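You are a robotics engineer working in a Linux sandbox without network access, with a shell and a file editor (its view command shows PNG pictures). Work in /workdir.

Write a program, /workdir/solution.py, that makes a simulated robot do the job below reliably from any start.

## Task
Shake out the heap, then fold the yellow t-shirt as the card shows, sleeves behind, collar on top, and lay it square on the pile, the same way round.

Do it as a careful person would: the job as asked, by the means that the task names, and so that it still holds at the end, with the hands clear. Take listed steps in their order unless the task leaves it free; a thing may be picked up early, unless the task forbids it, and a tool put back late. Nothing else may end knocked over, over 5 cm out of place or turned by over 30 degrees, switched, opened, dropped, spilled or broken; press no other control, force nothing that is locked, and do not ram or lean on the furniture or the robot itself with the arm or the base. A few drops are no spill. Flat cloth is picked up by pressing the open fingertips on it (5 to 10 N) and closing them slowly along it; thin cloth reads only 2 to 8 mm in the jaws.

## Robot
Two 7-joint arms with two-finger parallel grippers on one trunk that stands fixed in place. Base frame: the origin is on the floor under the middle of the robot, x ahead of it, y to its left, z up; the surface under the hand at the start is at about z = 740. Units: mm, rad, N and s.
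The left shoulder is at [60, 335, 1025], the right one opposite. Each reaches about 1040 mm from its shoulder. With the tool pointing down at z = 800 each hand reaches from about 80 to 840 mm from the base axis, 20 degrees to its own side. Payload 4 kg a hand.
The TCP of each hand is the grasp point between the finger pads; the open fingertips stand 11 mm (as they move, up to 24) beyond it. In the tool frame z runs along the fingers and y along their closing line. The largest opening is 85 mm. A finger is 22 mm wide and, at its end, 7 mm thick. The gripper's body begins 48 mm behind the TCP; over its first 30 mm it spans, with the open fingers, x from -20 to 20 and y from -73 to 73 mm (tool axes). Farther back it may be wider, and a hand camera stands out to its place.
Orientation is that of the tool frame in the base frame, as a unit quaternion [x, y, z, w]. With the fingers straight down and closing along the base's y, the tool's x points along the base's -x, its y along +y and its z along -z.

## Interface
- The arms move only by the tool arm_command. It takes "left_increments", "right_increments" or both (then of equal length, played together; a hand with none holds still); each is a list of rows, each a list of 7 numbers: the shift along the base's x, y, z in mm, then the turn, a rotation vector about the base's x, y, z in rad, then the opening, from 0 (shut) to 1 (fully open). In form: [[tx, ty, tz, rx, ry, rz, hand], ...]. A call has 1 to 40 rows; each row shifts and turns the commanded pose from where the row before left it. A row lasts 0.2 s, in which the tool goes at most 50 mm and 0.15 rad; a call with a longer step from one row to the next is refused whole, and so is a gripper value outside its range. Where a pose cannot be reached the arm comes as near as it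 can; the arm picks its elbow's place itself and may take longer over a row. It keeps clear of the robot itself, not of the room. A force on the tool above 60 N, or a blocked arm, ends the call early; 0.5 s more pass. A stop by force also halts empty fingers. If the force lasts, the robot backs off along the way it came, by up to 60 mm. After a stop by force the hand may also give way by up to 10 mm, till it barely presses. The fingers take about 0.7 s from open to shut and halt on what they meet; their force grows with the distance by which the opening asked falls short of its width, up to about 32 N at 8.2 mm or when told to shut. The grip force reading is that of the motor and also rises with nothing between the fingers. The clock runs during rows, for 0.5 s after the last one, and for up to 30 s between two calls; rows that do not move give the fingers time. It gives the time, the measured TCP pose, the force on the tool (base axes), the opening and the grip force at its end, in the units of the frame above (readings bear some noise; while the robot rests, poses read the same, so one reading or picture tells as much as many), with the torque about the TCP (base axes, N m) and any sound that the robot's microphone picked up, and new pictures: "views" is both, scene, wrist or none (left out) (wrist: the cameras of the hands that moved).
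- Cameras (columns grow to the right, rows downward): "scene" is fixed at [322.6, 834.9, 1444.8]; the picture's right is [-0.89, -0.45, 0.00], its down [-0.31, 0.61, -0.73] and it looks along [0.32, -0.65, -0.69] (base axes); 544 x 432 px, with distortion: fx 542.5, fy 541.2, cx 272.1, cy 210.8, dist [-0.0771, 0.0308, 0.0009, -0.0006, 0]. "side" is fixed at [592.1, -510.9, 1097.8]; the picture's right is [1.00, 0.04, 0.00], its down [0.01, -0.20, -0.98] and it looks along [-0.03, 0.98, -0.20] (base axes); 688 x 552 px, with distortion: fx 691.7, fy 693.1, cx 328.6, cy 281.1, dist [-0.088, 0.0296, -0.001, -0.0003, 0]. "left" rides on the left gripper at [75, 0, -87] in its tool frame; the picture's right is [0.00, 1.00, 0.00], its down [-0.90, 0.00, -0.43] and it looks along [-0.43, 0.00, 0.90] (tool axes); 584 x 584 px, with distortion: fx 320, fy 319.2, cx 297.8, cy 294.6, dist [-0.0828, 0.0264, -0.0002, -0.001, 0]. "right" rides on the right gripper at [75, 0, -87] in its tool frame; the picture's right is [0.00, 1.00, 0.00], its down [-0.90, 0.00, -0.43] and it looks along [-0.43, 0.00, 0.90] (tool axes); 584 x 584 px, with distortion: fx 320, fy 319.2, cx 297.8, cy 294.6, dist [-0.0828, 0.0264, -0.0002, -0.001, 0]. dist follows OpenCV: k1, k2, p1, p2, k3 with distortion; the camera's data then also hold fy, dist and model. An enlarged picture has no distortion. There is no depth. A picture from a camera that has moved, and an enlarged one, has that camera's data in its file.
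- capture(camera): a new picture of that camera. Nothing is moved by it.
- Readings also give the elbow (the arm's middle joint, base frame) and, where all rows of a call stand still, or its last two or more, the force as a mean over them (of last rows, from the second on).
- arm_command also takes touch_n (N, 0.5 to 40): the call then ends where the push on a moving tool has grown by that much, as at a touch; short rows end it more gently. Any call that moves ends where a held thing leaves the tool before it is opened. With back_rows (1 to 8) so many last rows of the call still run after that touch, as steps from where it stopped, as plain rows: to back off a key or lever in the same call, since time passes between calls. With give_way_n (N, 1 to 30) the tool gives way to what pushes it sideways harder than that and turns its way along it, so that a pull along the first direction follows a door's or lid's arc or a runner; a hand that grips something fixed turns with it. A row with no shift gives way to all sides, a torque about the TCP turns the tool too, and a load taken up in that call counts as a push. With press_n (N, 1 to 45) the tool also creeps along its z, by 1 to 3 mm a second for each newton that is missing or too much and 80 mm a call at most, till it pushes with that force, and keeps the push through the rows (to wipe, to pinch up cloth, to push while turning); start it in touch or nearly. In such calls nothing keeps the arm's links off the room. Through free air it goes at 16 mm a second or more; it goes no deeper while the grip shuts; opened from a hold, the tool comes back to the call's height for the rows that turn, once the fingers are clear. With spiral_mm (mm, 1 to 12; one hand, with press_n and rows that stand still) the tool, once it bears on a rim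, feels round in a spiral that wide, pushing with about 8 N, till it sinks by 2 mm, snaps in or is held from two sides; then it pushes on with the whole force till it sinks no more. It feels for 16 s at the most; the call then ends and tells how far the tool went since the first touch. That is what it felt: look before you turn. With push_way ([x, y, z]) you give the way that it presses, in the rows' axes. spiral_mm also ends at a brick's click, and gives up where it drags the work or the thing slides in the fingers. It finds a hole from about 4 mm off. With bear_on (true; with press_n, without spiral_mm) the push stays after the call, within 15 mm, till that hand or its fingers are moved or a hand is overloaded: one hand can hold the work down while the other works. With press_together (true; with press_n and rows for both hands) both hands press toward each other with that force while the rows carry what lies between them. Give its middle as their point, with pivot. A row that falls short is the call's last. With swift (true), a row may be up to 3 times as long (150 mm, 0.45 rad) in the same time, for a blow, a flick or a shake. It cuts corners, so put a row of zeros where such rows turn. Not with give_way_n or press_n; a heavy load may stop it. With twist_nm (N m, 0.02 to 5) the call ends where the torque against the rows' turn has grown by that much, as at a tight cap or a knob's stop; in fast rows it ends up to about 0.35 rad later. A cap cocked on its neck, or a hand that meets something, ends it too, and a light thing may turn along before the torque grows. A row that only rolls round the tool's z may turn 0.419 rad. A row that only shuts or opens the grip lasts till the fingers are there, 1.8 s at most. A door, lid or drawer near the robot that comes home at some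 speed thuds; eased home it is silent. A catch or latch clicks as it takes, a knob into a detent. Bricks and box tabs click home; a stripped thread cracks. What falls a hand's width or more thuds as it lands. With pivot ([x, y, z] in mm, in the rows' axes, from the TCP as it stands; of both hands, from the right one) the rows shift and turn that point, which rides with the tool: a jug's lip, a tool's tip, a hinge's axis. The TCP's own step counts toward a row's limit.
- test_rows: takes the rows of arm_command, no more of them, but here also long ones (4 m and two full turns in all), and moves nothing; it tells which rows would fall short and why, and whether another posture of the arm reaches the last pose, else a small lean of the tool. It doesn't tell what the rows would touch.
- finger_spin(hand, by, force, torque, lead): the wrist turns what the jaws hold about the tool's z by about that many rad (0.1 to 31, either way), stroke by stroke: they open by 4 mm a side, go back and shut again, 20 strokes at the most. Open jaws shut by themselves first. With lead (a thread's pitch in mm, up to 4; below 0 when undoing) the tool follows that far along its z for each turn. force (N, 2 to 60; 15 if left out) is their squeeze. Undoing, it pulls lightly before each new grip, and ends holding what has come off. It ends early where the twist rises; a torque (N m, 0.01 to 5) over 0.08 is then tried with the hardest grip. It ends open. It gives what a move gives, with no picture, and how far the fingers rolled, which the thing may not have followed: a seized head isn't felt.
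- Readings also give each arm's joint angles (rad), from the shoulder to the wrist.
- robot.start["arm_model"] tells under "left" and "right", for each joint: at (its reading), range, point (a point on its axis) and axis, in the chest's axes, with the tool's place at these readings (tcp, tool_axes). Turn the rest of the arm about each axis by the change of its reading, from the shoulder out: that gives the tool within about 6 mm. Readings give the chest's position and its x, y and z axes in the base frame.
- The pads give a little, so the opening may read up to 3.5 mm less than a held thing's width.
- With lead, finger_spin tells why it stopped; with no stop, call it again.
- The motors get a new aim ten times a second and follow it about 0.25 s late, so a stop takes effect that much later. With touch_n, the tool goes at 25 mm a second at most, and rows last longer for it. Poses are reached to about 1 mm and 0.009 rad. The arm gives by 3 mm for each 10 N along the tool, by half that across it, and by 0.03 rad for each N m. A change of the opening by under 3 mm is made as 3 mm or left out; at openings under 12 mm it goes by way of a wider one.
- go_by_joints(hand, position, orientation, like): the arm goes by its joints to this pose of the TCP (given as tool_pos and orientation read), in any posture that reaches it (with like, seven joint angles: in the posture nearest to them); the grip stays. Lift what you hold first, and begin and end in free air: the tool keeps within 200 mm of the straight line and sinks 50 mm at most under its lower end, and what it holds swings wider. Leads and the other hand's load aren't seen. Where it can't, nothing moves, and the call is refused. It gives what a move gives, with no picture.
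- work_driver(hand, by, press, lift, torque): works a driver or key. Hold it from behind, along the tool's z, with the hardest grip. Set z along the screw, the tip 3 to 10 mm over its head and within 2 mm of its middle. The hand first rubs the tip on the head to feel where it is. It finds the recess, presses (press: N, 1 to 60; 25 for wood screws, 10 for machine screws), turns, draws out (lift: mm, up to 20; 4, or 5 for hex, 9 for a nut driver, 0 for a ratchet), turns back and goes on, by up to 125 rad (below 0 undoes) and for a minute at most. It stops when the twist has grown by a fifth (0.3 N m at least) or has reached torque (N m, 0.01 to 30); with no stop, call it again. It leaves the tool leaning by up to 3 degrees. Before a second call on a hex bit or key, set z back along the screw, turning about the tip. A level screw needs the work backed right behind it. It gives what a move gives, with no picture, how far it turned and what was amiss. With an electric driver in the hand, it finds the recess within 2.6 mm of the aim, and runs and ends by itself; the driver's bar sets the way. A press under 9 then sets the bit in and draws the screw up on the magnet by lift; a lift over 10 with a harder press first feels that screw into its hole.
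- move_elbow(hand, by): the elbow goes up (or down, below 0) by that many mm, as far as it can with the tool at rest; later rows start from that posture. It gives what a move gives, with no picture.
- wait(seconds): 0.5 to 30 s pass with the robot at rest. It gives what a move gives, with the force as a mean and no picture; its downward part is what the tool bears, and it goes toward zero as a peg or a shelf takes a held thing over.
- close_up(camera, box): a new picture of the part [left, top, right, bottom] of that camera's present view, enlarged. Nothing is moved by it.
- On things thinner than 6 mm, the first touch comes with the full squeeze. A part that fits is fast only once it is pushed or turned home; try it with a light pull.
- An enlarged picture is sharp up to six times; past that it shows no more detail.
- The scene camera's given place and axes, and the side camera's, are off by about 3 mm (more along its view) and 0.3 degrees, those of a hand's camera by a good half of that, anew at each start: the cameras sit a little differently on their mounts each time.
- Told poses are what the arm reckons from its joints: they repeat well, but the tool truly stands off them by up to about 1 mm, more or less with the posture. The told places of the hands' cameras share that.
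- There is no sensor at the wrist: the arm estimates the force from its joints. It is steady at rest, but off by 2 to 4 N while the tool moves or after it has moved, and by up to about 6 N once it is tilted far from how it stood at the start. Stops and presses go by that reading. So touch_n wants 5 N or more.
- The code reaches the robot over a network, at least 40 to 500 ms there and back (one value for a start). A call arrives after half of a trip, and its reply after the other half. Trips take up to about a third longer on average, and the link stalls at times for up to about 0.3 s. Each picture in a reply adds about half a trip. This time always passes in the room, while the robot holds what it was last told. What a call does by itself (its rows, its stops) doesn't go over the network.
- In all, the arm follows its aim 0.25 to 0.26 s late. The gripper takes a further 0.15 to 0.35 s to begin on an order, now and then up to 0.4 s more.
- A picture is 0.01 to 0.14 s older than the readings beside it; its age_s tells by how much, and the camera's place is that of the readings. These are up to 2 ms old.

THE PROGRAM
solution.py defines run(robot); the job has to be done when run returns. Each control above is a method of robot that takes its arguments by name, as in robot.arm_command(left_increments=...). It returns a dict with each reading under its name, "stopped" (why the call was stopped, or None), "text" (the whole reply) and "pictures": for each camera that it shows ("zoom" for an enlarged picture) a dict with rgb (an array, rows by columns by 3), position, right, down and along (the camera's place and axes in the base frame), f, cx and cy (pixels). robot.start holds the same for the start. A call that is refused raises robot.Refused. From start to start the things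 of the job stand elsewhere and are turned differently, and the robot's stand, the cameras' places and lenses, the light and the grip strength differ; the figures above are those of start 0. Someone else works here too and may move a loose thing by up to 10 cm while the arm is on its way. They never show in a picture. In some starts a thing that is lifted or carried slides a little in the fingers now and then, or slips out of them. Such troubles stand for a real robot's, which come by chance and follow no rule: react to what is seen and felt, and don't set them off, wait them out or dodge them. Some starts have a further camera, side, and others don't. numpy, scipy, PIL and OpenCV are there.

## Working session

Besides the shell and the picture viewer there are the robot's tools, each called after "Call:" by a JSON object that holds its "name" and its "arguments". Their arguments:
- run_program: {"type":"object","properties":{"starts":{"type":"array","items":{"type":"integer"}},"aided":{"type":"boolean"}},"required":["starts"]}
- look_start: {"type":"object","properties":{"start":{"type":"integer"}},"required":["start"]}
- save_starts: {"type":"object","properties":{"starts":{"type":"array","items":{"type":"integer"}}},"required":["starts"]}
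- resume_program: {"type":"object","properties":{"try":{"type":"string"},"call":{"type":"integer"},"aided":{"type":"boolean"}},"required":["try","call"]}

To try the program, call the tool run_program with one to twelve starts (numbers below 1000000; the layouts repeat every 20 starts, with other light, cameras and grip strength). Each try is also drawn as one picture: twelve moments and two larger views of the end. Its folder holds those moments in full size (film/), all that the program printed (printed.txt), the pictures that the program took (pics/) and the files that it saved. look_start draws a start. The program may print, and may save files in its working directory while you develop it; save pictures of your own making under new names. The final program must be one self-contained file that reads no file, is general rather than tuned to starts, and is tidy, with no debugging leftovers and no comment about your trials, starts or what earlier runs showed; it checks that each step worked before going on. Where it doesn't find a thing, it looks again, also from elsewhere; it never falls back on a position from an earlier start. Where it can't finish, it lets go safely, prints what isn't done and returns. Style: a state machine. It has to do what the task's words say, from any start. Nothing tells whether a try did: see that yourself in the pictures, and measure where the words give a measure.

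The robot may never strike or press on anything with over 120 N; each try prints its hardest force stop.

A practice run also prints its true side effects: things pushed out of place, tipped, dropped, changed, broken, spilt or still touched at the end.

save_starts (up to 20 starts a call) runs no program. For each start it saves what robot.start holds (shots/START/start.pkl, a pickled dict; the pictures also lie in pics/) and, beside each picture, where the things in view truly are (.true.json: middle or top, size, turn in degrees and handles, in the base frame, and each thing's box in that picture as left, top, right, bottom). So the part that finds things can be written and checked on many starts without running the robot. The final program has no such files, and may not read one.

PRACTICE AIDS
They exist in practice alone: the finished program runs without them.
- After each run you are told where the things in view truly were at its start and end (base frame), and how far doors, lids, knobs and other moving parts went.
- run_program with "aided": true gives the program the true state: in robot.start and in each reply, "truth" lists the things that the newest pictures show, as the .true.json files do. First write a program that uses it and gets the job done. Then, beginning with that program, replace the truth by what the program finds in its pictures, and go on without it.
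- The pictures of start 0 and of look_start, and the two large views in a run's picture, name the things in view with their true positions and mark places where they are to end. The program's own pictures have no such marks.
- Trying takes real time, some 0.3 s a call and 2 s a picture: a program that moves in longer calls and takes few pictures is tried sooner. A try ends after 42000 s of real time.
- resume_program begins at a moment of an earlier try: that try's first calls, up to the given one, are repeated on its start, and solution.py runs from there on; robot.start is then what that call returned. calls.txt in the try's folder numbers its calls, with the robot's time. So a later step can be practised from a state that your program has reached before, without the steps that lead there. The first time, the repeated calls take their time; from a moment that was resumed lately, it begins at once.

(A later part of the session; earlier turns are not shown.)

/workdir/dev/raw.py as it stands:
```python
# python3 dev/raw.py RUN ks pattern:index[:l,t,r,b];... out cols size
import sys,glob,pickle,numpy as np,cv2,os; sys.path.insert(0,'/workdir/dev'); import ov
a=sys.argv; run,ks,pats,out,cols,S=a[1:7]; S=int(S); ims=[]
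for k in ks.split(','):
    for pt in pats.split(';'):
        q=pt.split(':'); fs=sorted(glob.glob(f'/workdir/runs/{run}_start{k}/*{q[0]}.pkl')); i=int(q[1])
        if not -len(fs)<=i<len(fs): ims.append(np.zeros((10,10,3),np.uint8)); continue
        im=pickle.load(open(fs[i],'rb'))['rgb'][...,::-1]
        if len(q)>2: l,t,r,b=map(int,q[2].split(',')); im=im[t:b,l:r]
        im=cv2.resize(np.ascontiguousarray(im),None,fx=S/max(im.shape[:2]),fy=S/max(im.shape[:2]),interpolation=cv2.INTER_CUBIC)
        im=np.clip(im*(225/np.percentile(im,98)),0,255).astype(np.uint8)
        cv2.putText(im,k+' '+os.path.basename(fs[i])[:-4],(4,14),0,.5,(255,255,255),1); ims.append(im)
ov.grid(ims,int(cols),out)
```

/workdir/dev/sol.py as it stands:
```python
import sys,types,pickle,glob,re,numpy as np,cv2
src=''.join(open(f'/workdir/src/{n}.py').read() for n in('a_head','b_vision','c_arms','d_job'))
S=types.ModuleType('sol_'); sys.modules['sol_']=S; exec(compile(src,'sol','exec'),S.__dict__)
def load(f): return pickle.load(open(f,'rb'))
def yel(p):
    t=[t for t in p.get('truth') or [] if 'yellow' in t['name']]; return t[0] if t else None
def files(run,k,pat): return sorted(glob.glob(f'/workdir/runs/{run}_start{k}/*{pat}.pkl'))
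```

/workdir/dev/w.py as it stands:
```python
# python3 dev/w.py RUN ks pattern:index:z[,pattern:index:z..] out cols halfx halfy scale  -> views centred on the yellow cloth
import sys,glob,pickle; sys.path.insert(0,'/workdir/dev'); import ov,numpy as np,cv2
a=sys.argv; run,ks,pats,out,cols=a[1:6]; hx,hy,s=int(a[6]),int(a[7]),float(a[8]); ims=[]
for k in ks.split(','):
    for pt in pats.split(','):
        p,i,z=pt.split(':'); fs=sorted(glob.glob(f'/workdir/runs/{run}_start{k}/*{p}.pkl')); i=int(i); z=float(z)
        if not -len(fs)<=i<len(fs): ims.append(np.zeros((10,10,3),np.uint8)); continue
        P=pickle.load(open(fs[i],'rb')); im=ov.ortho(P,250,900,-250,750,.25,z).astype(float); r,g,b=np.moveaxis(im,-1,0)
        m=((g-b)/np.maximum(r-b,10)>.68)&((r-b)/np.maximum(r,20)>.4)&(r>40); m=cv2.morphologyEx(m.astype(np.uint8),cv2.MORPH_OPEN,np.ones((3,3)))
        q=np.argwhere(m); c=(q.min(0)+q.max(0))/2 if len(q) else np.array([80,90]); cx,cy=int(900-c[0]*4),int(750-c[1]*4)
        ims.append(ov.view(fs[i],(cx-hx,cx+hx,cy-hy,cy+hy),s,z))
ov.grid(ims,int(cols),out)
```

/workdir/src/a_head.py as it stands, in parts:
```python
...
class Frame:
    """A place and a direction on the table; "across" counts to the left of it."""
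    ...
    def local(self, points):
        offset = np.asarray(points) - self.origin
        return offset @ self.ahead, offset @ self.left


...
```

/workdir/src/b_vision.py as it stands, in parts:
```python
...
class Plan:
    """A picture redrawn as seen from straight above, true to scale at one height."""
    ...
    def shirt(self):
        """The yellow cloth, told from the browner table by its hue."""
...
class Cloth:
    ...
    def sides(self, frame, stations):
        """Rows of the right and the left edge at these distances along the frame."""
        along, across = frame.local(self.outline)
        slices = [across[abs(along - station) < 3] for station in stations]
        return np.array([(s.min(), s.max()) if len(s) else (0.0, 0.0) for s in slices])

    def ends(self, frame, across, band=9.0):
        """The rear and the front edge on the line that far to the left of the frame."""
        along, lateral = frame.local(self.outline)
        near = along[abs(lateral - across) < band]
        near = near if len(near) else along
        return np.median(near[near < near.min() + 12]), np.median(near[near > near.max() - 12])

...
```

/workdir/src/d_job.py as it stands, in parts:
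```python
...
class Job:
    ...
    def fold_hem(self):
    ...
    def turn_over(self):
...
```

View /workdir/out/b.png

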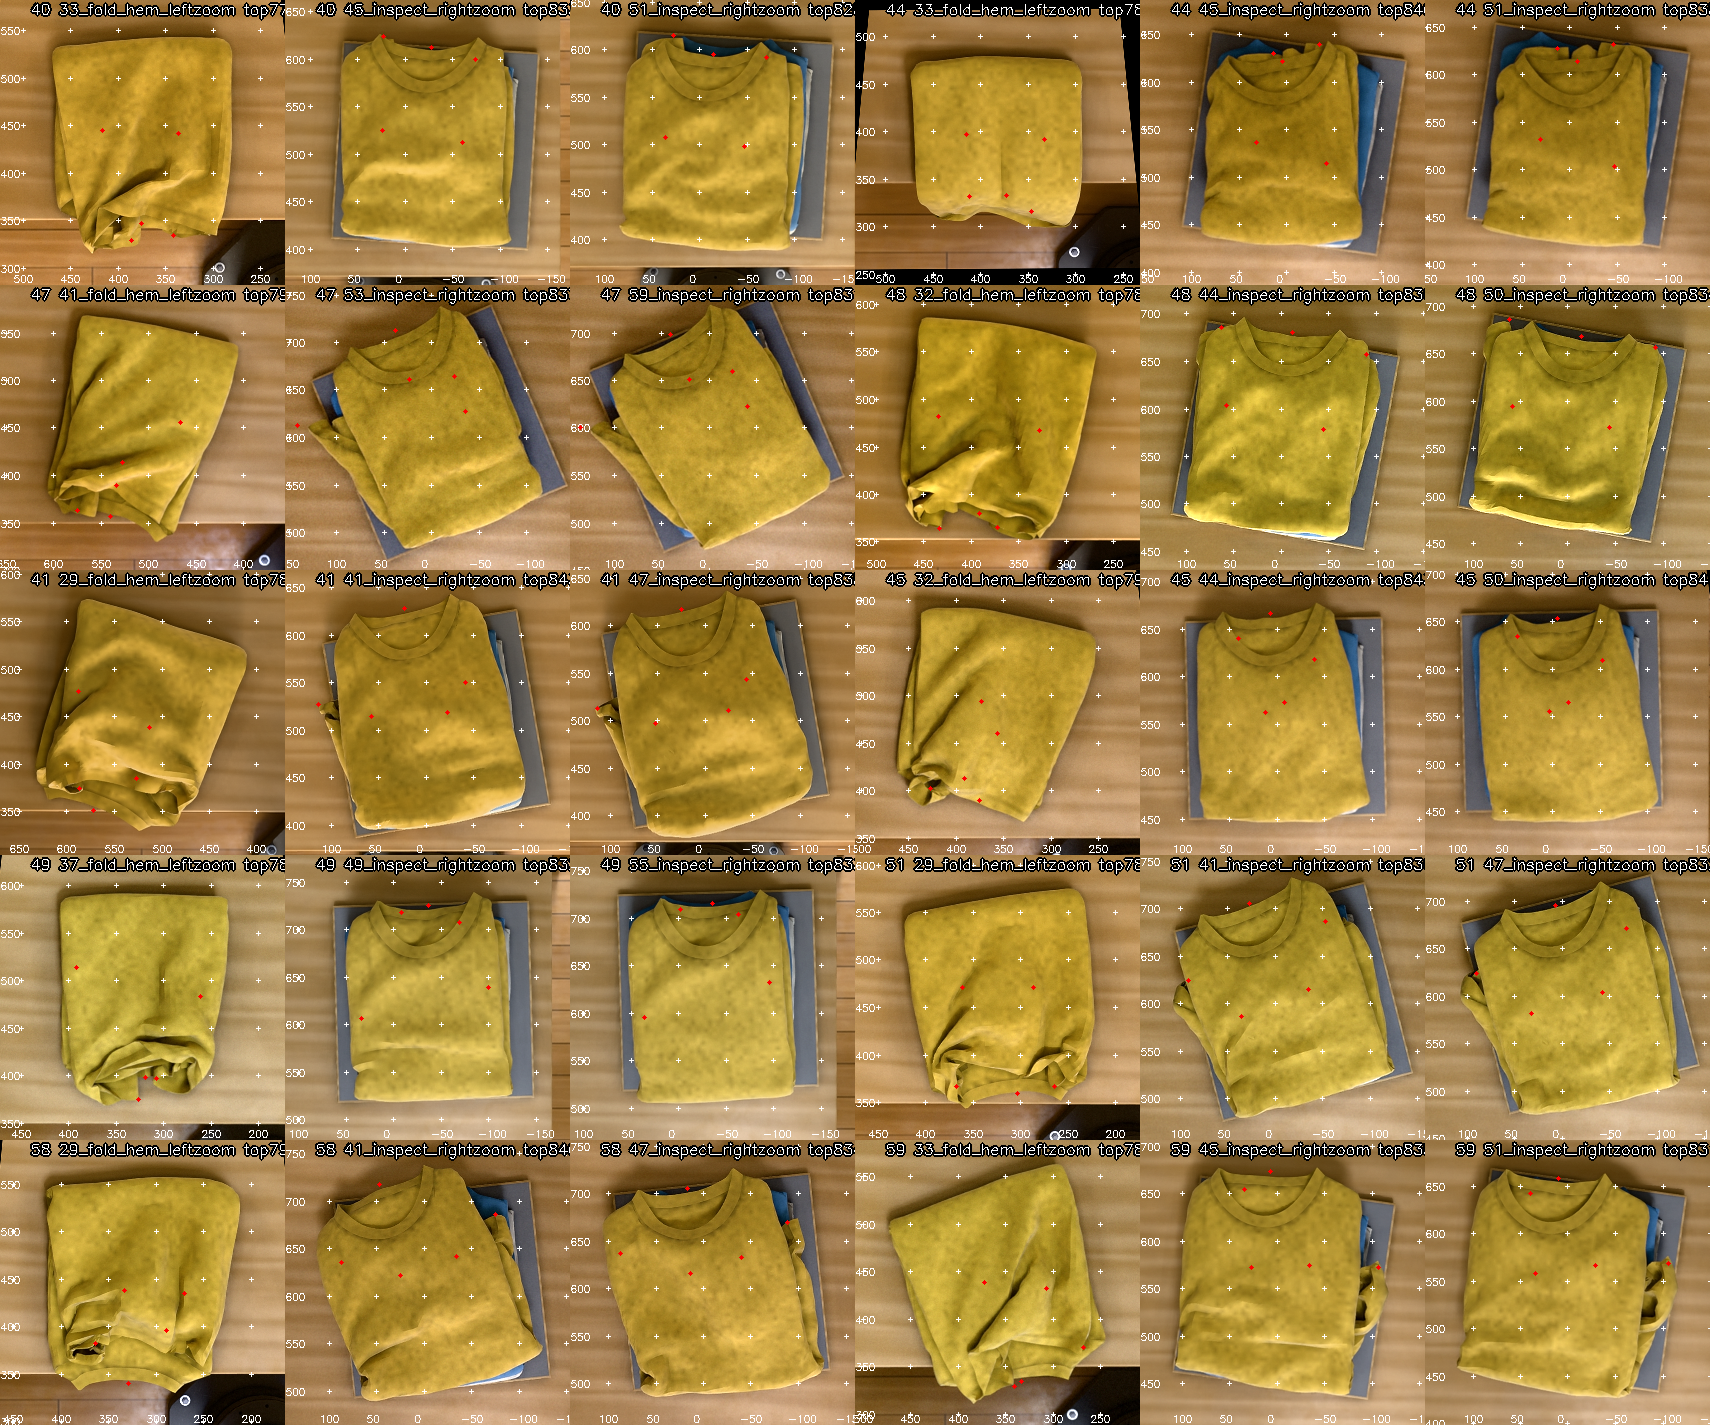

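```bash
cd /workdir && python3 dev/w.py 012 47,41,51,58,59,45 "assess_leftzoom:-1:742,fold_sleeve_leftzoom:-1:746,fold_corner_leftzoom:0:746,fold_corner_leftzoom:-1:746,fold_hem_leftzoom:-1:754" out/a.png 5 250 250 0.66; python3 dev/w.py 012 40,44,48,49,42,52 "assess_leftzoom:2:742,fold_sleeve_leftzoom:-1:746,fold_corner_leftzoom:0:746,fold_corner_leftzoom:-1:746,fold_hem_leftzoom:-1:754" out/b.png 5 250 250 0.66
```

```text
(no output)
```

View /workdir/out/a.png

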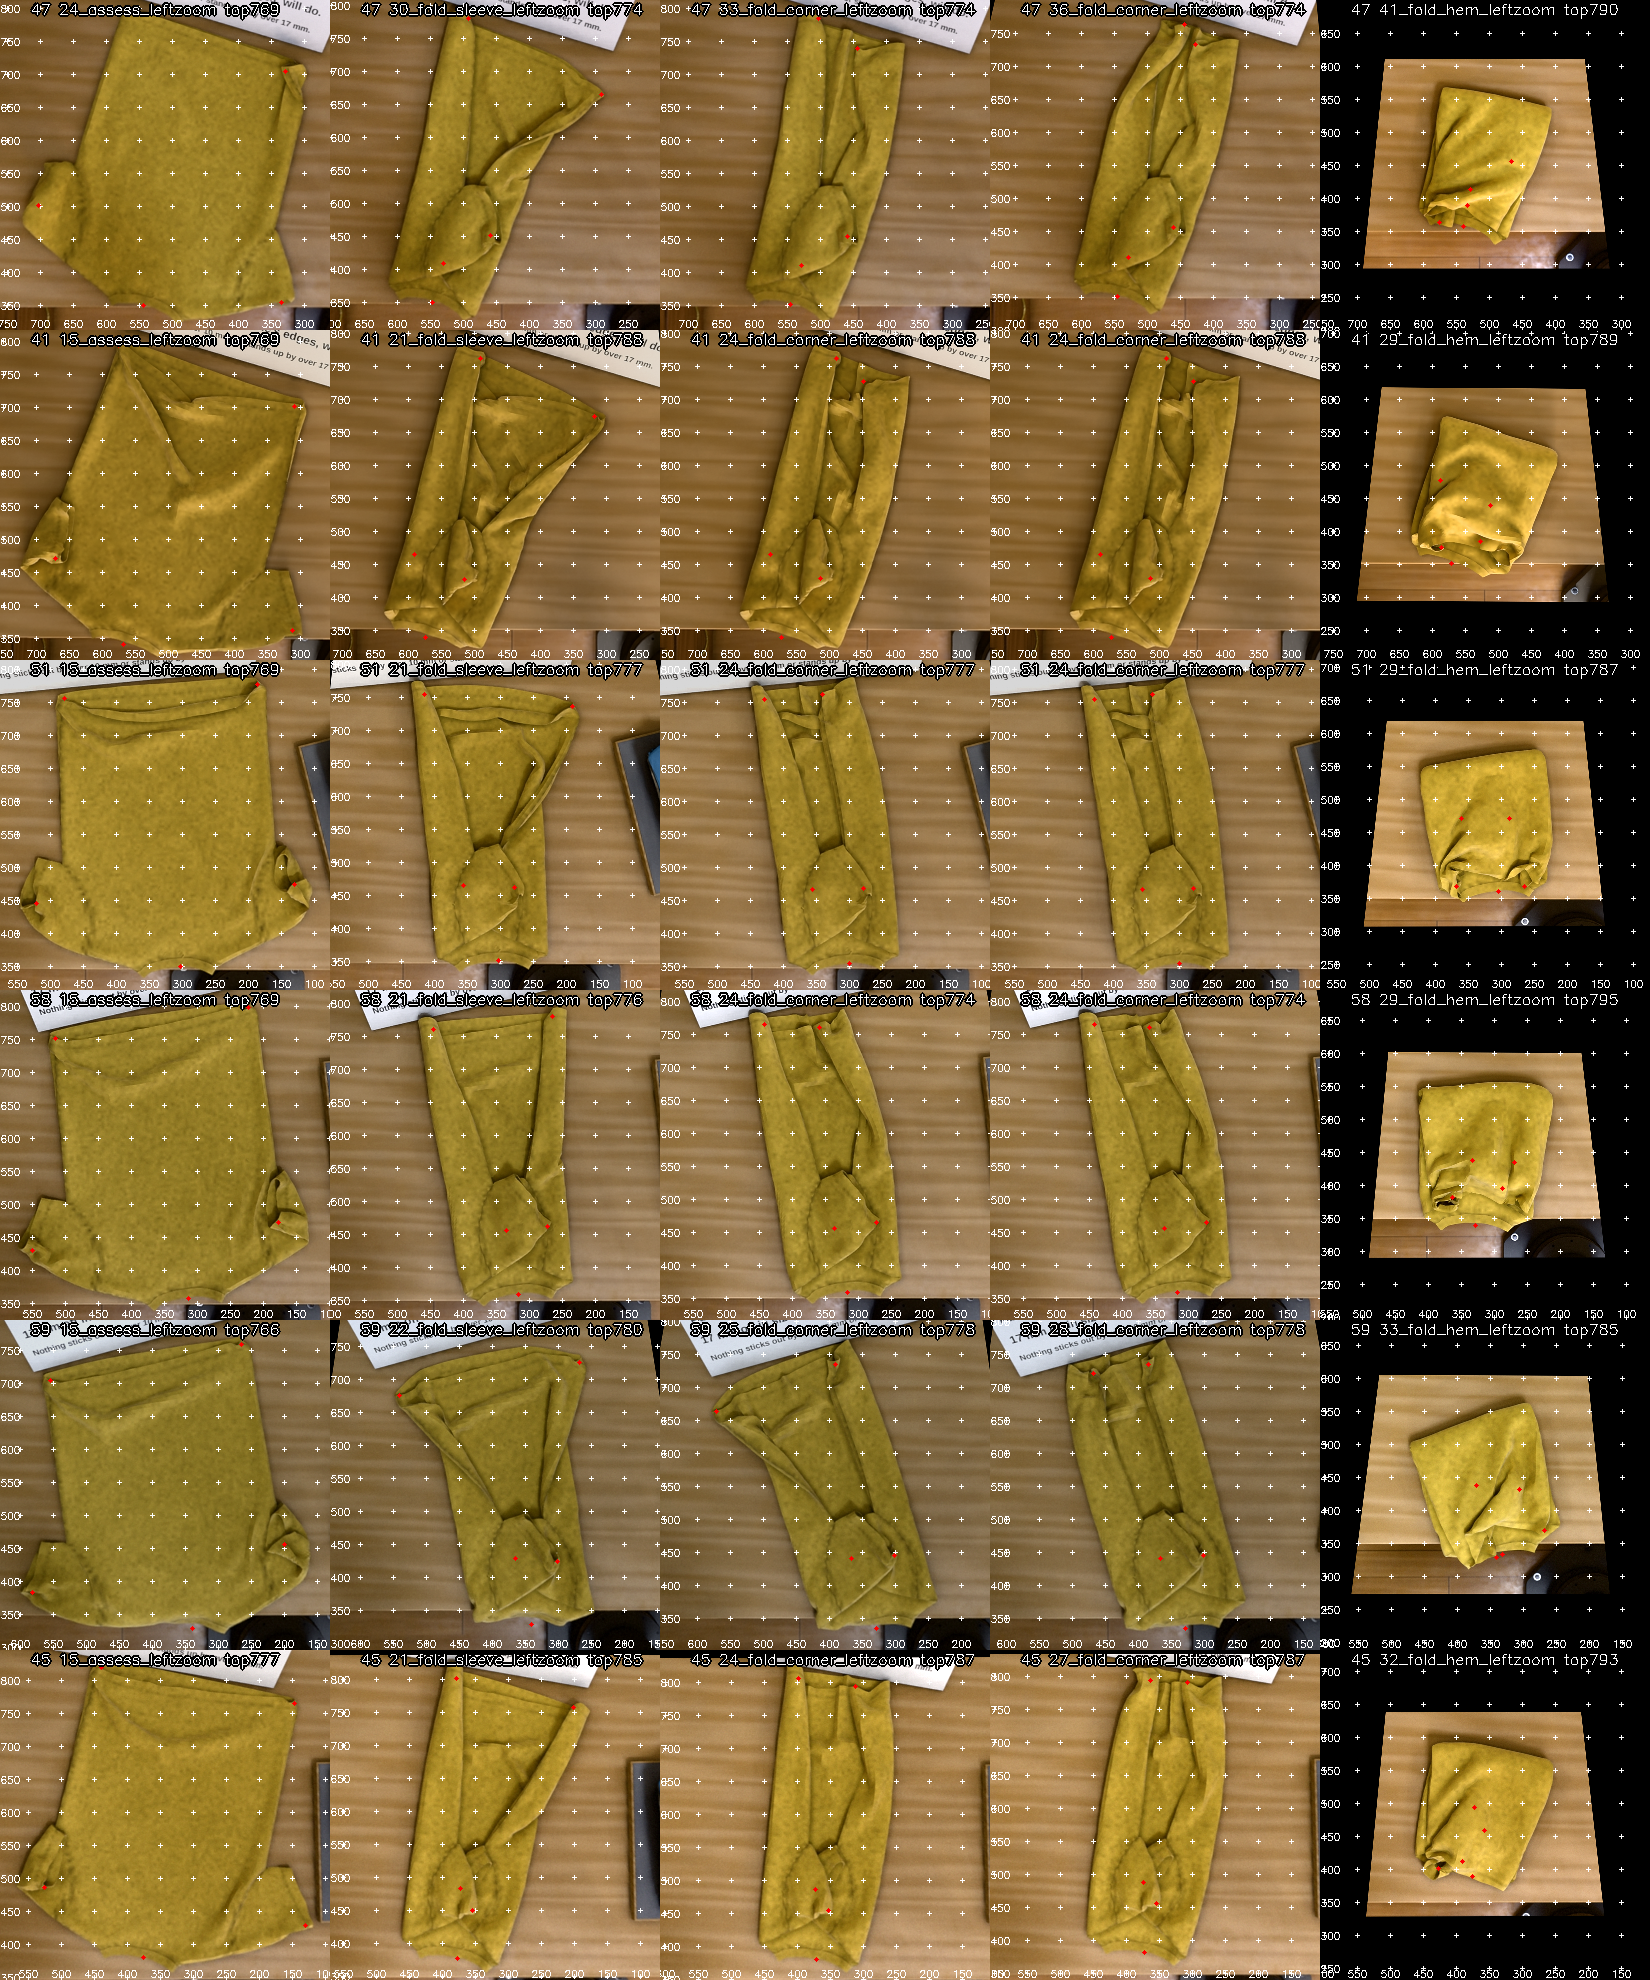

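View /workdir/out/b.png

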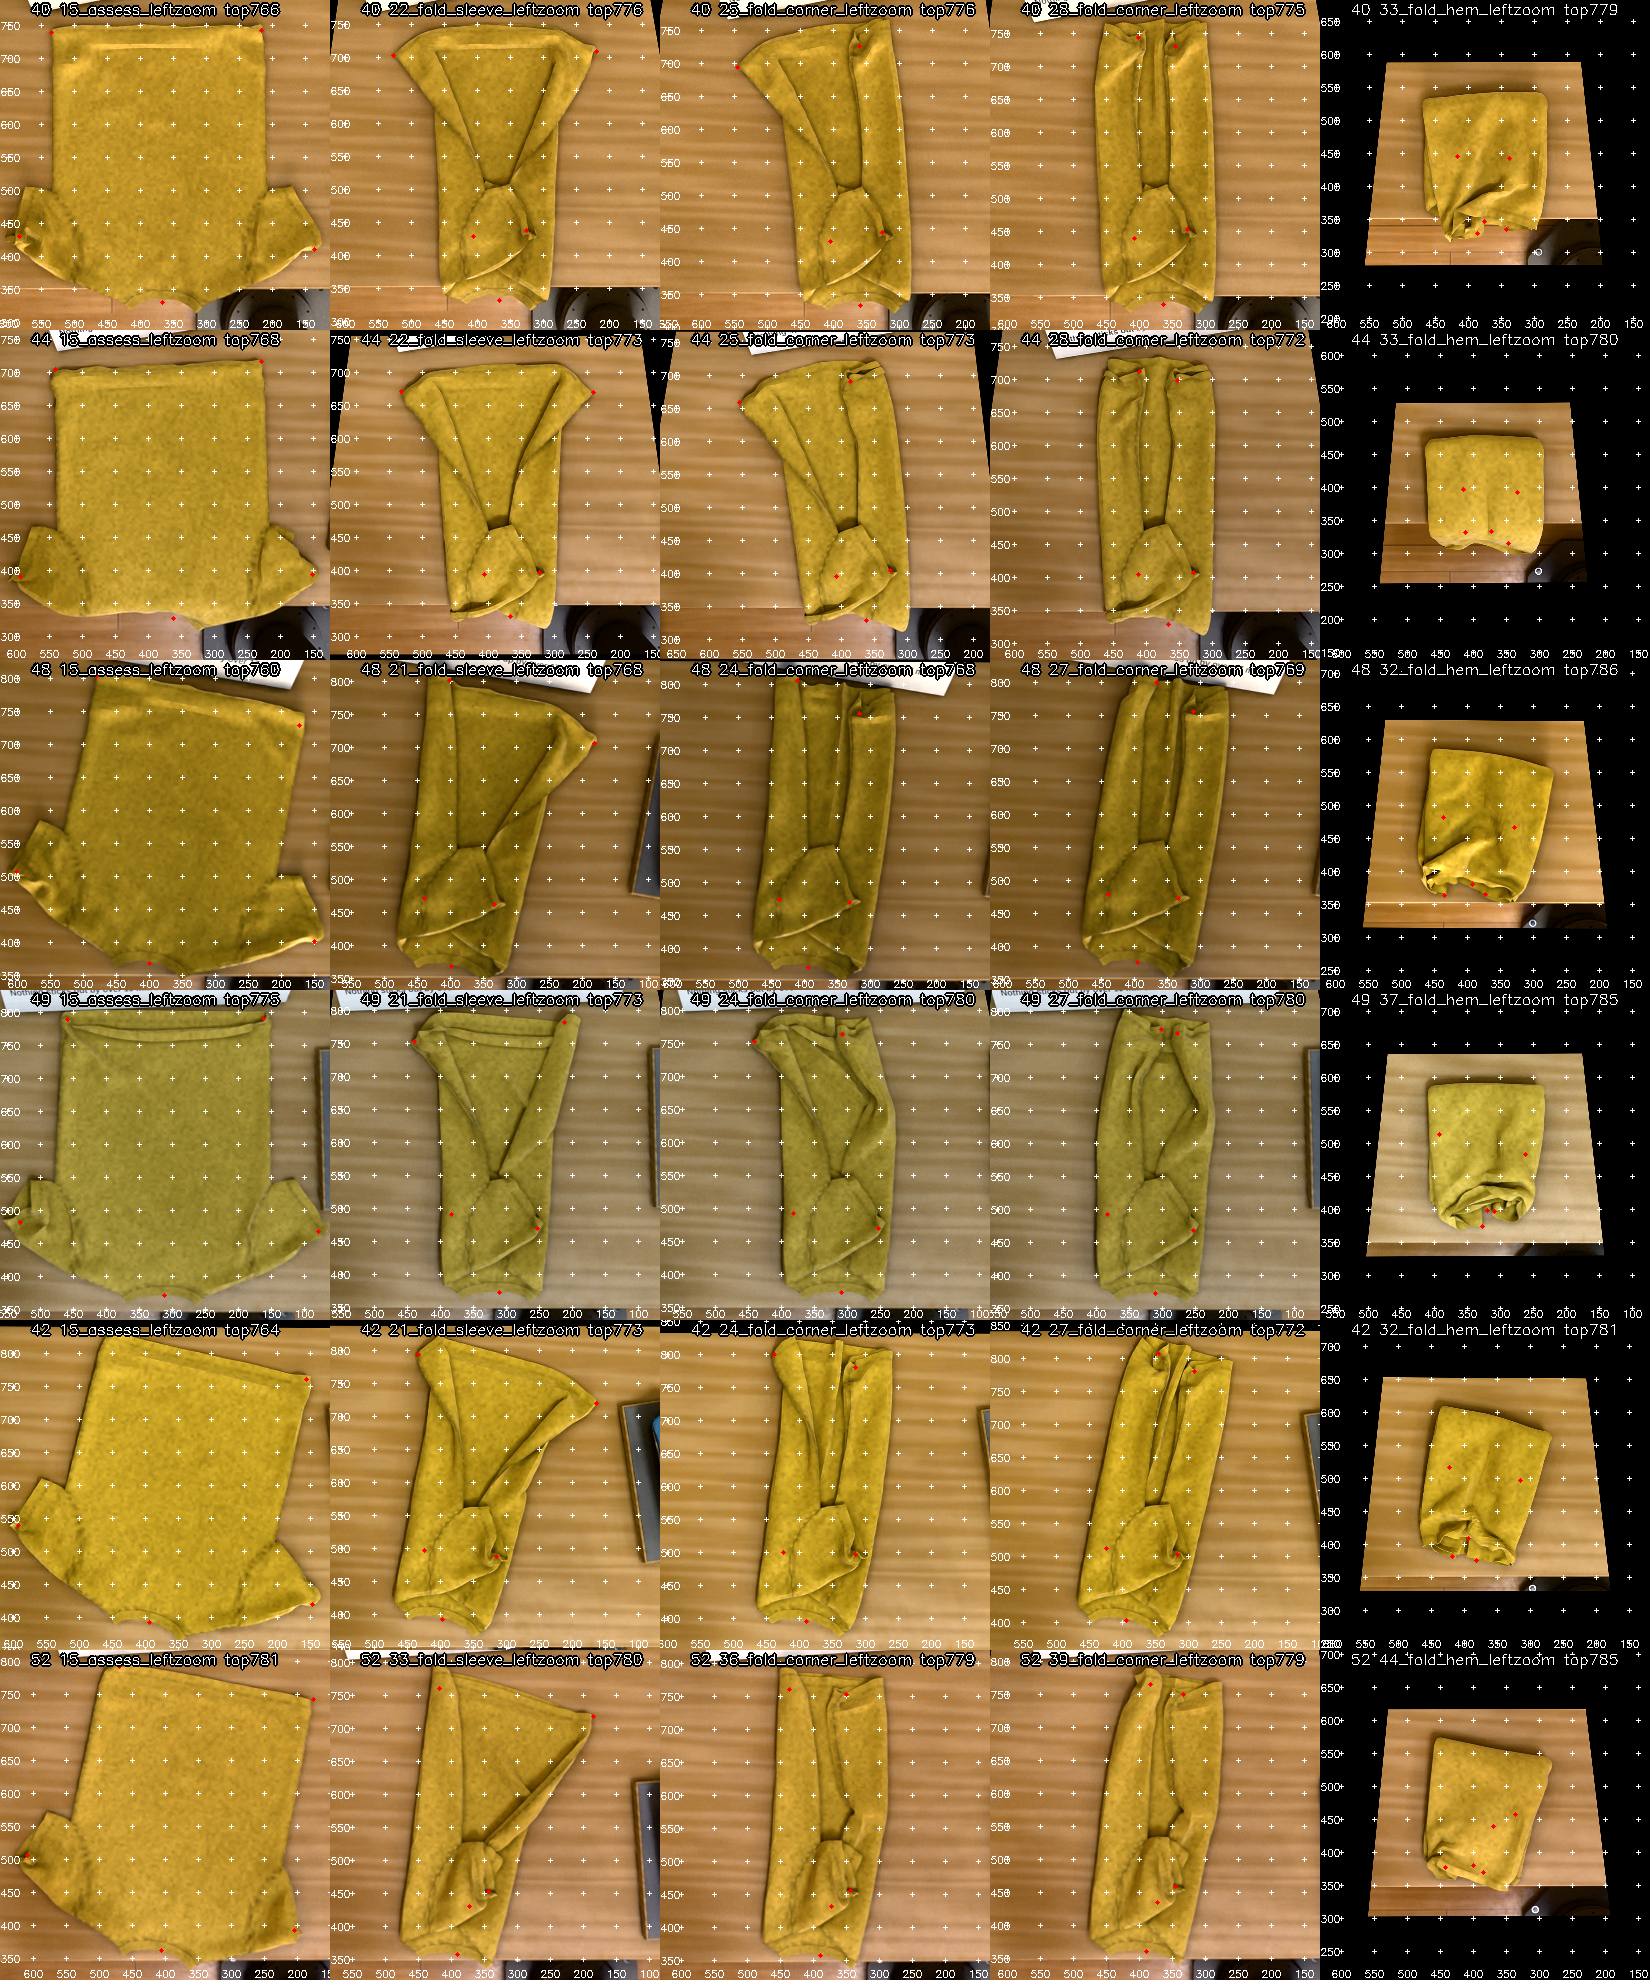

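```bash
cd /workdir && ls runs/011_start36 | grep zoom | tr '\n' ' '; python3 dev/w.py 011 24,34,36 "assess_leftzoom:2:742,fold_sides_leftzoom:0:746,fold_sides_leftzoom:1:746,fold_sides_leftzoom:2:746,fold_sides_leftzoom:3:746,fold_corners_leftzoom:-1:746" out/a.png 6 250 250 0.62; cd dev; python3 - <<'EOF'
from sol import *
for k in (24,34,36):
    L=open(f'/workdir/runs/011_start{k}/log.txt').read().split('\n')
    st=[l for l in L if l.startswith('     side')]
    m=re.search(r'\(\[(\d+), (\d+)\], (-?[\d.]+)\) (.*)',st[0]); top=S.Frame(np.array([float(m[1]),float(m[2])]),float(m[3]))
    loc=lambda p,F:tuple(np.round(F.local(np.array(p[:2]))).astype(int).tolist())
    for f in files('011',k,'assess_leftzoom')[-1:]+files('011',k,'fold_sides_leftzoom')+files('011',k,'fold_corners_leftzoom'):
        y=yel(load(f)); print(k,f[-26:],'neck',loc(y['neck'],top),*[loc(p,top) for p in y['own_corners']])
EOF
```

```text
04_survey_rightzoom.pkl 06_survey_rightzoom.pkl 09_assess_leftzoom.pkl 12_assess_leftzoom.pkl 17_assess_leftzoom.pkl 24_fold_sides_leftzoom.pkl 29_fold_sides_leftzoom.pkl 36_fold_sides_leftzoom.pkl 41_fold_sides_leftzoom.pkl 44_fold_corners_leftzoom.pkl 49_fold_hem_leftzoom.pkl 51_fold_hem_leftzoom.pkl 54_turn_over_rightzoom.pkl 56_turn_over_rightzoom.pkl 63_inspect_rightzoom.pkl 65_inspect_rightzoom.pkl 24 t24/17_assess_leftzoom.pkl neck (42, -6) (435, 155) (426, -153) (100, -235) (121, 222)
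24 25_fold_sides_leftzoom.pkl neck (41, -9) (434, 166) (418, -7) (138, -217) (122, 222)
24 30_fold_sides_leftzoom.pkl neck (43, -8) (434, 166) (416, -2) (150, 52) (122, 222)
24 37_fold_sides_leftzoom.pkl neck (41, 5) (422, 18) (413, -28) (152, 54) (153, 222)
24 42_fold_sides_leftzoom.pkl neck (40, 14) (420, 14) (413, -29) (154, 41) (147, -88)
24 _fold_corners_leftzoom.pkl neck (40, 14) (431, -14) (415, -52) (155, 40) (147, -88)
34 t34/17_assess_leftzoom.pkl neck (15, -3) (431, 162) (430, -155) (113, -235) (113, 219)
34 25_fold_sides_leftzoom.pkl neck (24, -12) (435, 173) (436, -5) (180, -200) (119, 217)
34 30_fold_sides_leftzoom.pkl neck (25, -13) (435, 173) (432, 9) (188, -6) (119, 217)
34 37_fold_sides_leftzoom.pkl neck (29, -6) (431, 2) (440, -30) (190, -6) (165, 194)
34 42_fold_sides_leftzoom.pkl neck (28, -2) (425, -1) (440, -30) (192, -12) (167, -11)
34 _fold_corners_leftzoom.pkl neck (29, -3) (429, 21) (442, -3) (194, -11) (169, -10)
36 t36/17_assess_leftzoom.pkl neck (2, -3) (423, 148) (420, -146) (99, -237) (118, 211)
36 24_fold_sides_leftzoom.pkl neck (8, -7) (425, 158) (426, 2) (161, -203) (121, 210)
36 29_fold_sides_leftzoom.pkl neck (9, -8) (425, 158) (425, 3) (166, 38) (120, 210)
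36 36_fold_sides_leftzoom.pkl neck (13, -1) (426, 3) (426, -29) (169, 38) (161, 185)
36 41_fold_sides_leftzoom.pkl neck (12, 2) (418, 0) (426, -29) (170, 32) (158, -57)
36 _fold_corners_leftzoom.pkl neck (12, 2) (418, 0) (426, -29) (170, 32) (158, -57)
```

View /workdir/out/a.png

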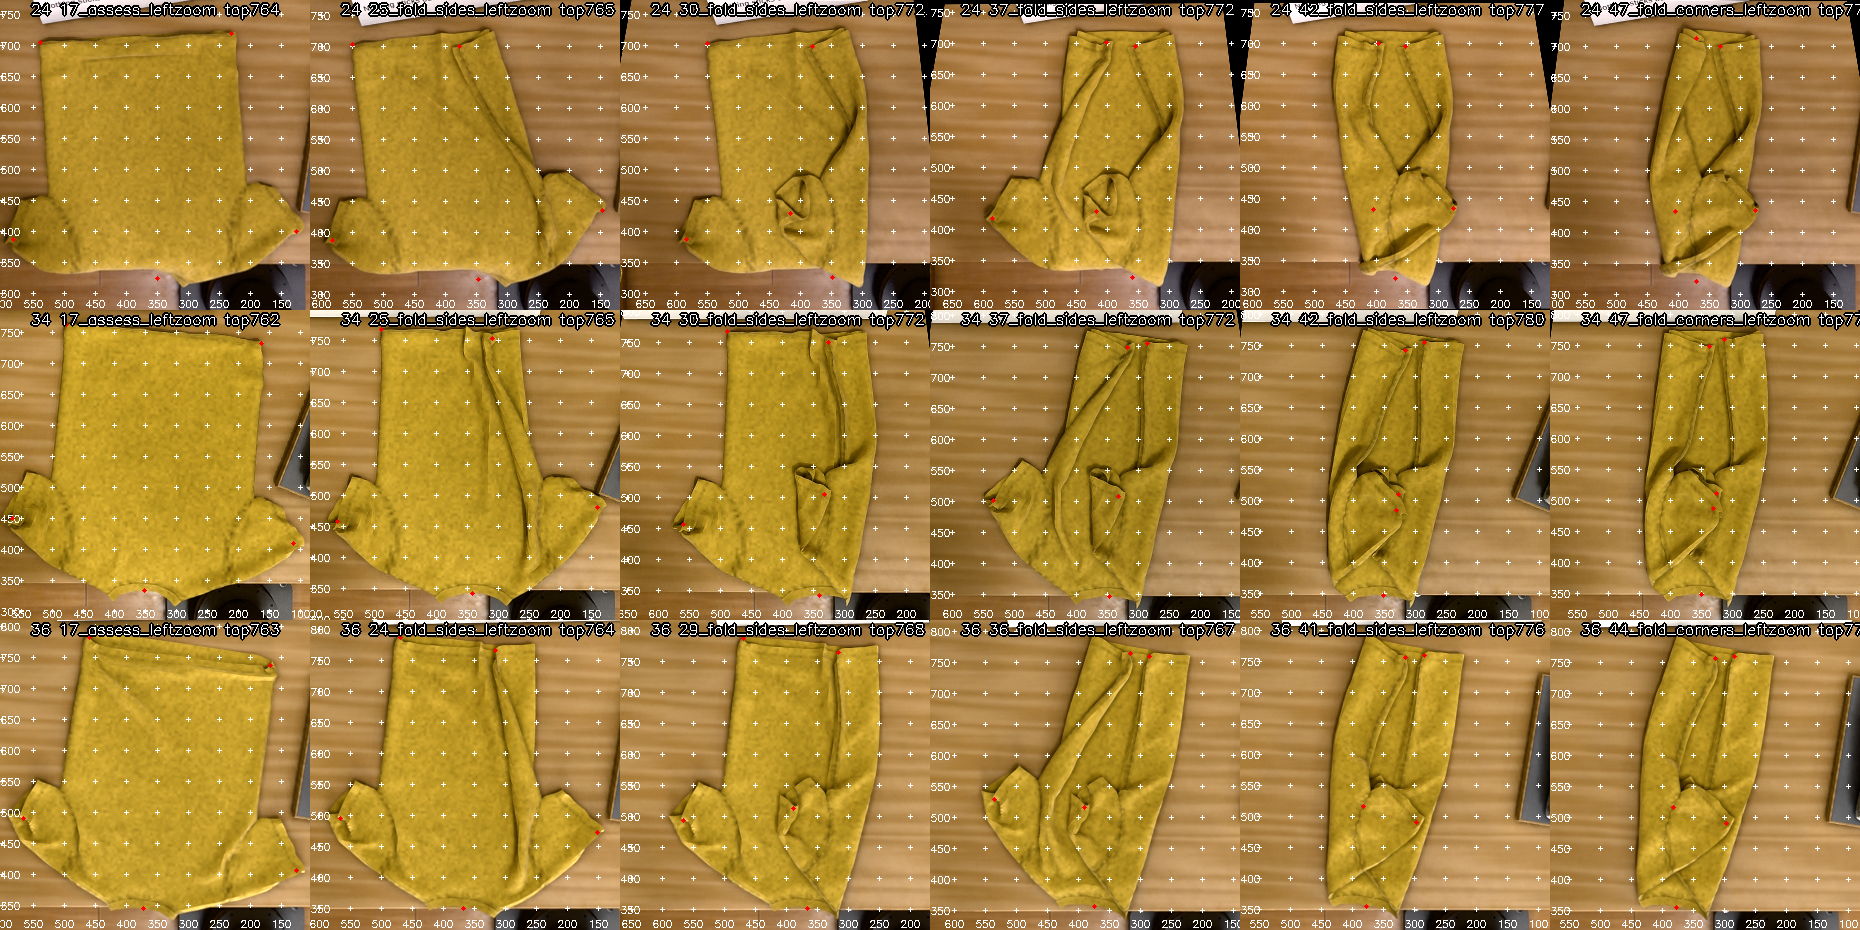

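```bash
cd /workdir/dev && cat > t_track.py <<'EOF'
import sys
from sol import *
run=sys.argv[1]
for k in sys.argv[2].split(','):
    L=open(f'/workdir/runs/{run}_start{k}/log.txt').read().split('\n')
    st=[l for l in L if l.startswith('     strip top')]
    if not st: continue
    m=re.search(r'\(\[(\d+), (\d+)\], (-?[\d.]+)\) (.*)',st[0]); top=S.Frame(np.array([float(m[1]),float(m[2])]),float(m[3])); E=np.array(eval(m[4]))
    loc=lambda p,F:tuple(np.round(F.local(np.array(p[:2]))).astype(int).tolist())
    fh=files(run,k,'fold_hem_leftzoom')[-1]
    f=[f for f in files(run,k,'leftzoom') if f<files(run,k,'fold_hem_left')[0]][-1]; y=yel(load(f)); order=np.argsort([-loc(p,top)[1] for p in y['own_corners'][:2]])
    f0=files(run,k,'assess_leftzoom'); f0=[g for g in f0 if g<f][-1]; y0=yel(load(f0)); order=np.argsort([-loc(p,top)[1] for p in y0['own_corners'][:2]])
    H=lambda y,F:[loc(y['own_corners'][i],F) for i in order]
    print(k,'R',E[0].tolist(),'L',E[1].tolist(),'neck',loc(y['neck'],top),'hemLR',*H(y,top))
    g=[re.findall(r'w([\d.]+)',l) for l in L if l.startswith('[fold_hem.pinch] ')][-1]; t=[l for l in L if l.startswith('     targets')]
    i=[j for j,l in enumerate(L) if l.startswith('[fold_hem.pinch] ')][-2]; T=eval(L[i-1].split('targets ')[1]) if 'targets' in L[i-1] else {}
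    c=S.Plan(load(fh),756).shirt(); mid=c.sides(top,[190.]).mean(); e=[round(c.ends(top,mid+a)[1]) for a in(60,-60)]
    print('    hem grips',[loc(v,top)+(round(float(np.hypot(*v[4:]))),) for v in T.values()],g,'-> fold at',e,'mid',round(mid),'hemLR',*H(yel(load(fh)),top),'neck',loc(yel(load(fh))['neck'],top))
    fs=files(run,k,'inspect_rightzoom')
    if not fs: continue
    g=[re.findall(r'w([\d.]+)',l) for l in L if l.startswith('[turn_over.pinch] ')][-1]
    p=load(fs[0]); b=[t for t in p['truth'] if 'blue' in t['name']][0]; F=S.Frame(np.array(b['centre'][:2]),b['yaw']+90); c=S.Plan(p,816).shirt(); y=yel(p)
    Q=c.sides(F,[80.,40,0,-40,-85]).round().astype(int)
    print('    grips',g,'final R',Q[:,0].tolist(),'L',Q[:,1].tolist(),'rear',[round(c.ends(F,a)[0]) for a in(60,-60)],'neck',loc(y['neck'],F),'hemLR',*H(y,F))
EOF
python3 t_track.py 012 40,44,45,48,49,41,47,51,58,59,42,52; cd ..; python3 dev/raw.py 012 47,59,40,45 "fold_hem_left:0;fold_hem_side:0;turn_over_left:0;turn_over_side:0" out/a.png 4 440; grep -B3 -A8 "turn_over.pinch" runs/012_start42/log.txt | cut -c1-260 | head -30;  grep -B3 -A8 "turn_over.pinch" runs/012_start52/log.txt | cut -c1-260 | head -30
```

```text
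40 R [-82, -87, -88, -88, -88, -89, -89, -88, -87, -84] L [83, 88, 87, 88, 89, 91, 90, 90, 90, 84] neck (22, -5) hemLR (428, 20) (412, -36)
    hem grips [(440, 47, 14), (438, -54, 61)] ['3.6', '2.8'] -> fold at [220, 224] mid 1 hemLR (13, 18) (17, -27) neck (30, 7)
    grips ['7.6', '6.7'] final R [-77, -85, -86, -84, -84] L [98, 98, 97, 95, 94] rear [-99, -105] neck (102, 5) hemLR (111, 56) (91, -42)
44 R [-74, -80, -83, -85, -86, -88, -91, -93, -94, -92] L [-47, 82, 85, 85, 87, 88, 88, 87, 86, 82] neck (53, -13) hemLR (437, 18) (422, -38)
    hem grips [(445, 41, 16), (435, -59, 57)] ['4.1', '4.9'] -> fold at [200, 198] mid 2 hemLR (57, 32) (39, -32) neck (57, -7)
    grips ['8.4', '7.5'] final R [-59, -65, -69, -74, -84] L [82, 96, 92, 86, 87] rear [-108, -95] neck (84, 21) hemLR (91, 31) (107, -15)
45 R [-79, -85, -89, -89, -90, -91, -88, -85, -77, -67] L [81, 85, 88, 90, 91, 92, 92, 90, 87, 77] neck (13, -12) hemLR (422, 50) (427, -6)
    hem grips [(431, 54, 18), (431, -46, 60)] ['2.9', '4.0'] -> fold at [216, 216] mid -8 hemLR (24, 45) (41, 11) neck (21, -8)
    grips ['6.8', '7.6'] final R [-67, -77, -79, -84, -89] L [84, 85, 87, 87, 89] rear [-105, -106] neck (108, 4) hemLR (83, 40) (57, -39)
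48 R [-88, -89, -91, -91, -92, -92, -91, -89, -87, -84] L [85, 89, 91, 90, 93, 92, 92, 91, 88, 86] neck (22, -4) hemLR (445, 37) (412, -27)
    hem grips [(446, 48, 22), (444, -52, 58)] ['3.2', '2.8'] -> fold at [223, 222] mid -7 hemLR (4, 33) (15, -28) neck (26, -6)
    grips ['6.8', '7.2'] final R [-89, -94, -91, -86, -84] L [102, 97, 96, 92, 91] rear [-104, -100] neck (106, 7) hemLR (99, 82) (95, -74)
49 R [-77, -81, -83, -84, -85, -89, -91, -86, -83, -79] L [77, 81, 82, 83, 86, 88, 86, 81, 75, 68] neck (13, -11) hemLR (414, -4) (409, -29)
    hem grips [(425, 46, 16), (415, -54, 50)] ['4.7', '3.1'] -> fold at [226, 231] mid 7 hemLR (15, 6) (38, -12) neck (38, -1)
    grips ['7.8', '8.1'] final R [-78, -84, -84, -83, -82] L [79, 85, 85, 84, 83] rear [-103, -106] neck (99, -5) hemLR (93, 24) (79, -36)
41 R [-81, -85, -87, -89, -89, -88, -83, -80, -74, -69] L [83, 86, 85, 88, 90, 92, 93, 94, 96, 96] neck (-4, 9) hemLR (424, 53) (403, 3)
    hem grips [(423, 69, 4), (414, -42, 64)] ['2.4', '2.4'] -> fold at [220, 218] mid -5 hemLR (26, 34) (53, -20) neck (8, 13)
    grips ['6.8', '8.4'] final R [-76, -81, -84, -86, -83] L [91, 114, 106, 98, 97] rear [-97, -95] neck (126, 6) hemLR (44, 114) (38, -42)
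47 R [-72, -77, -81, -81, -84, -86, -85, -83, -79, -74] L [75, 77, 80, 83, 84, 87, 86, 79, 70, 57] neck (10, 0) hemLR (434, 17) (410, -7)
    hem grips [(423, 41, 0), (423, -59, 66)] ['3.5', '1.6'] -> fold at [217, 227] mid -1 hemLR (14, 32) (50, 0) neck (18, -3)
    grips ['6.6', '6.6'] final R [-85, -90, -89, -85, -84] L [75, 114, 100, 95, 80] rear [-103, -109] neck (114, -8) hemLR (64, 127) (44, -45)
51 R [-85, -88, -89, -88, -89, -89, -87, -83, -77, -68] L [87, 88, 87, 87, 90, 91, 93, 94, 94, 94] neck (8, -6) hemLR (420, 77) (417, -12)
    hem grips [(422, 58, 16), (422, -30, 58)] ['3.1', '3.9'] -> fold at [216, 221] mid 0 hemLR (28, 60) (16, -42) neck (14, -3)
    grips ['6.6', '7.0'] final R [-77, -96, -96, -93, -88] L [99, 116, 105, 96, 91] rear [-101, -100] neck (114, 11) hemLR (53, 95) (74, -61)
58 R [-84, -87, -90, -92, -91, -90, -85, -80, -69, -60] L [86, 88, 89, 90, 92, 94, 95, 95, 95, 94] neck (2, 1) hemLR (420, 71) (405, -11)
    hem grips [(424, 67, 16), (413, -34, 64)] ['2.4', '3.6'] -> fold at [201, 192] mid -9 hemLR (31, 44) (35, -32) neck (-15, 15)
    grips ['7.2', '7.2'] final R [-53, -85, -90, -94, -95] L [112, 121, 116, 105, 91] rear [-106, -94] neck (118, 47) hemLR (41, 97) (71, -70)
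59 R [-95, -94, -94, -95, -96, -97, -98, -97, -95, -93] L [93, 93, 96, 95, 96, 97, 96, 94, 90, 85] neck (16, 7) hemLR (425, 34) (416, -51)
    hem grips [(436, 45, 16), (434, -55, 66)] ['2.4', '5.6'] -> fold at [219, 227] mid 3 hemLR (13, 20) (32, -61) neck (16, 11)
    grips ['7.7', '7.1'] final R [-74, -98, -111, -93, -86] L [107, 110, 107, 103, 101] rear [-100, -105] neck (119, 27) hemLR (96, 52) (32, -99)
42 R [-75, -79, -82, -82, -83, -84, -83, -83, -82, -80] L [77, 81, 81, 83, 84, 84, 85, 86, 85, 83] neck (27, -2) hemLR (432, 39) (418, -20)
    hem grips [(445, 50, 28), (435, -49, 54)] ['3.3', '3.3'] -> fold at [221, 216] mid -2 hemLR (0, 16) (4, -21) neck (33, -2)
52 R [-75, -80, -81, -83, -84, -89, -86, -82, -78, -72] L [75, 79, 81, 83, 85, 87, 88, 85, 82, 72] neck (18, -17) hemLR (418, 43) (411, -9)
    hem grips [(432, 50, 6), (426, -50, 56)] ['2.8', '2.8'] -> fold at [218, 216] mid -3 hemLR (26, 38) (36, -3) neck (28, -20)
     neckline 0.1 -170
[turn_over] #89 t=163 real=4012 r:[410, -122, 1051] F[2, 0, 2] w85.2 g0
     targets {'left': [587, 396, 748, 77, -4, -18], 'right': [566, 315, 748, 77, 7, 29]}
[turn_over.pinch] #90 t=166 real=4024 l:[573, 394, 865] F[1, -1, 0] w56.4 g0 r:[550, 269, 863] F[-2, 2, 3] w56.4 g0
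     ! off left 110 0.12 [587, 396, 756, 77, -4, -18] [0.084, 0.81, 0.702, 1.367, -0.719, 1.391, -0.503]
     ! off right 116 0.09 [566, 315, 758, 77, 7, 29] [0.412, 1.452, -1.766, 0.927, -1.543, -1.326, 3.065]
     > right hand out of reach, approached as far as the arm can: row 11 (row 11: joint 7 at its end (1 is at the shoulder); short by 8.0 mm and 0.017 rad)
     wait
[put_down] #92 t=170 real=4035 l:[573, 394, 900] F[2, 0, -2] w40.5 g0 r:[552, 268, 874] F[-1, 0, 2] w40.5 g0
     ! off right 26 0.01 [551, 269, 900, 73, 6, 26] [0.412, 1.421, -1.737, 0.916, -1.581, -1.321, 3.061]
     > right hand out of reach, approached as far as the arm can: row 2 (row 2: joint 7 at its end (1 is at the shoulder); short by 25.0 mm and 0.0 rad)
     wait
     neckline 0.12 -175
[turn_over] #125 t=244 real=5458 r:[409, -121, 1053] F[0, -1, 2] w85.3 g0
     targets {'left': [552, 432, 748, 81, -3, -16], 'right': [530, 314, 748, 81, 3, 20]}
[turn_over.pinch] #126 t=248 real=5472 l:[538, 429, 866] F[0, -1, -1] w64.4 g0 r:[513, 254, 869] F[0, 1, 0] w64.4 g0
     ! off left 113 0.12 [552, 432, 754, 81, -3, -16] [-0.017, 0.707, 0.583, 1.503, -0.604, 1.255, -0.518]
     ! off right 131 0.13 [530, 314, 754, 81, 3, 20] [0.511, 1.419, -1.798, 0.84, -1.525, -1.536, 3.063]
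     > right hand out of reach, approached as far as the arm can: row 11 (row 11: joint 7 at its end (1 is at the shoulder); short by 26.0 mm and 0.052 rad)
     wait
[put_down] #128 t=251 real=5482 l:[538, 429, 900] F[0, -1, -2] w40.5 g0 r:[513, 253, 880] F[0, 0, 1] w40.5 g0
     ! off right 20 0.0 [513, 254, 900, 74, 4, 17] [0.518, 1.422, -1.857, 0.836, -1.482, -1.573, 3.065]
     > right hand out of reach, approached as far as the arm can: row 2 (row 2: joint 7 at its end (1 is at the shoulder); short by 20.0 mm and 0.0 rad)
     wait
```

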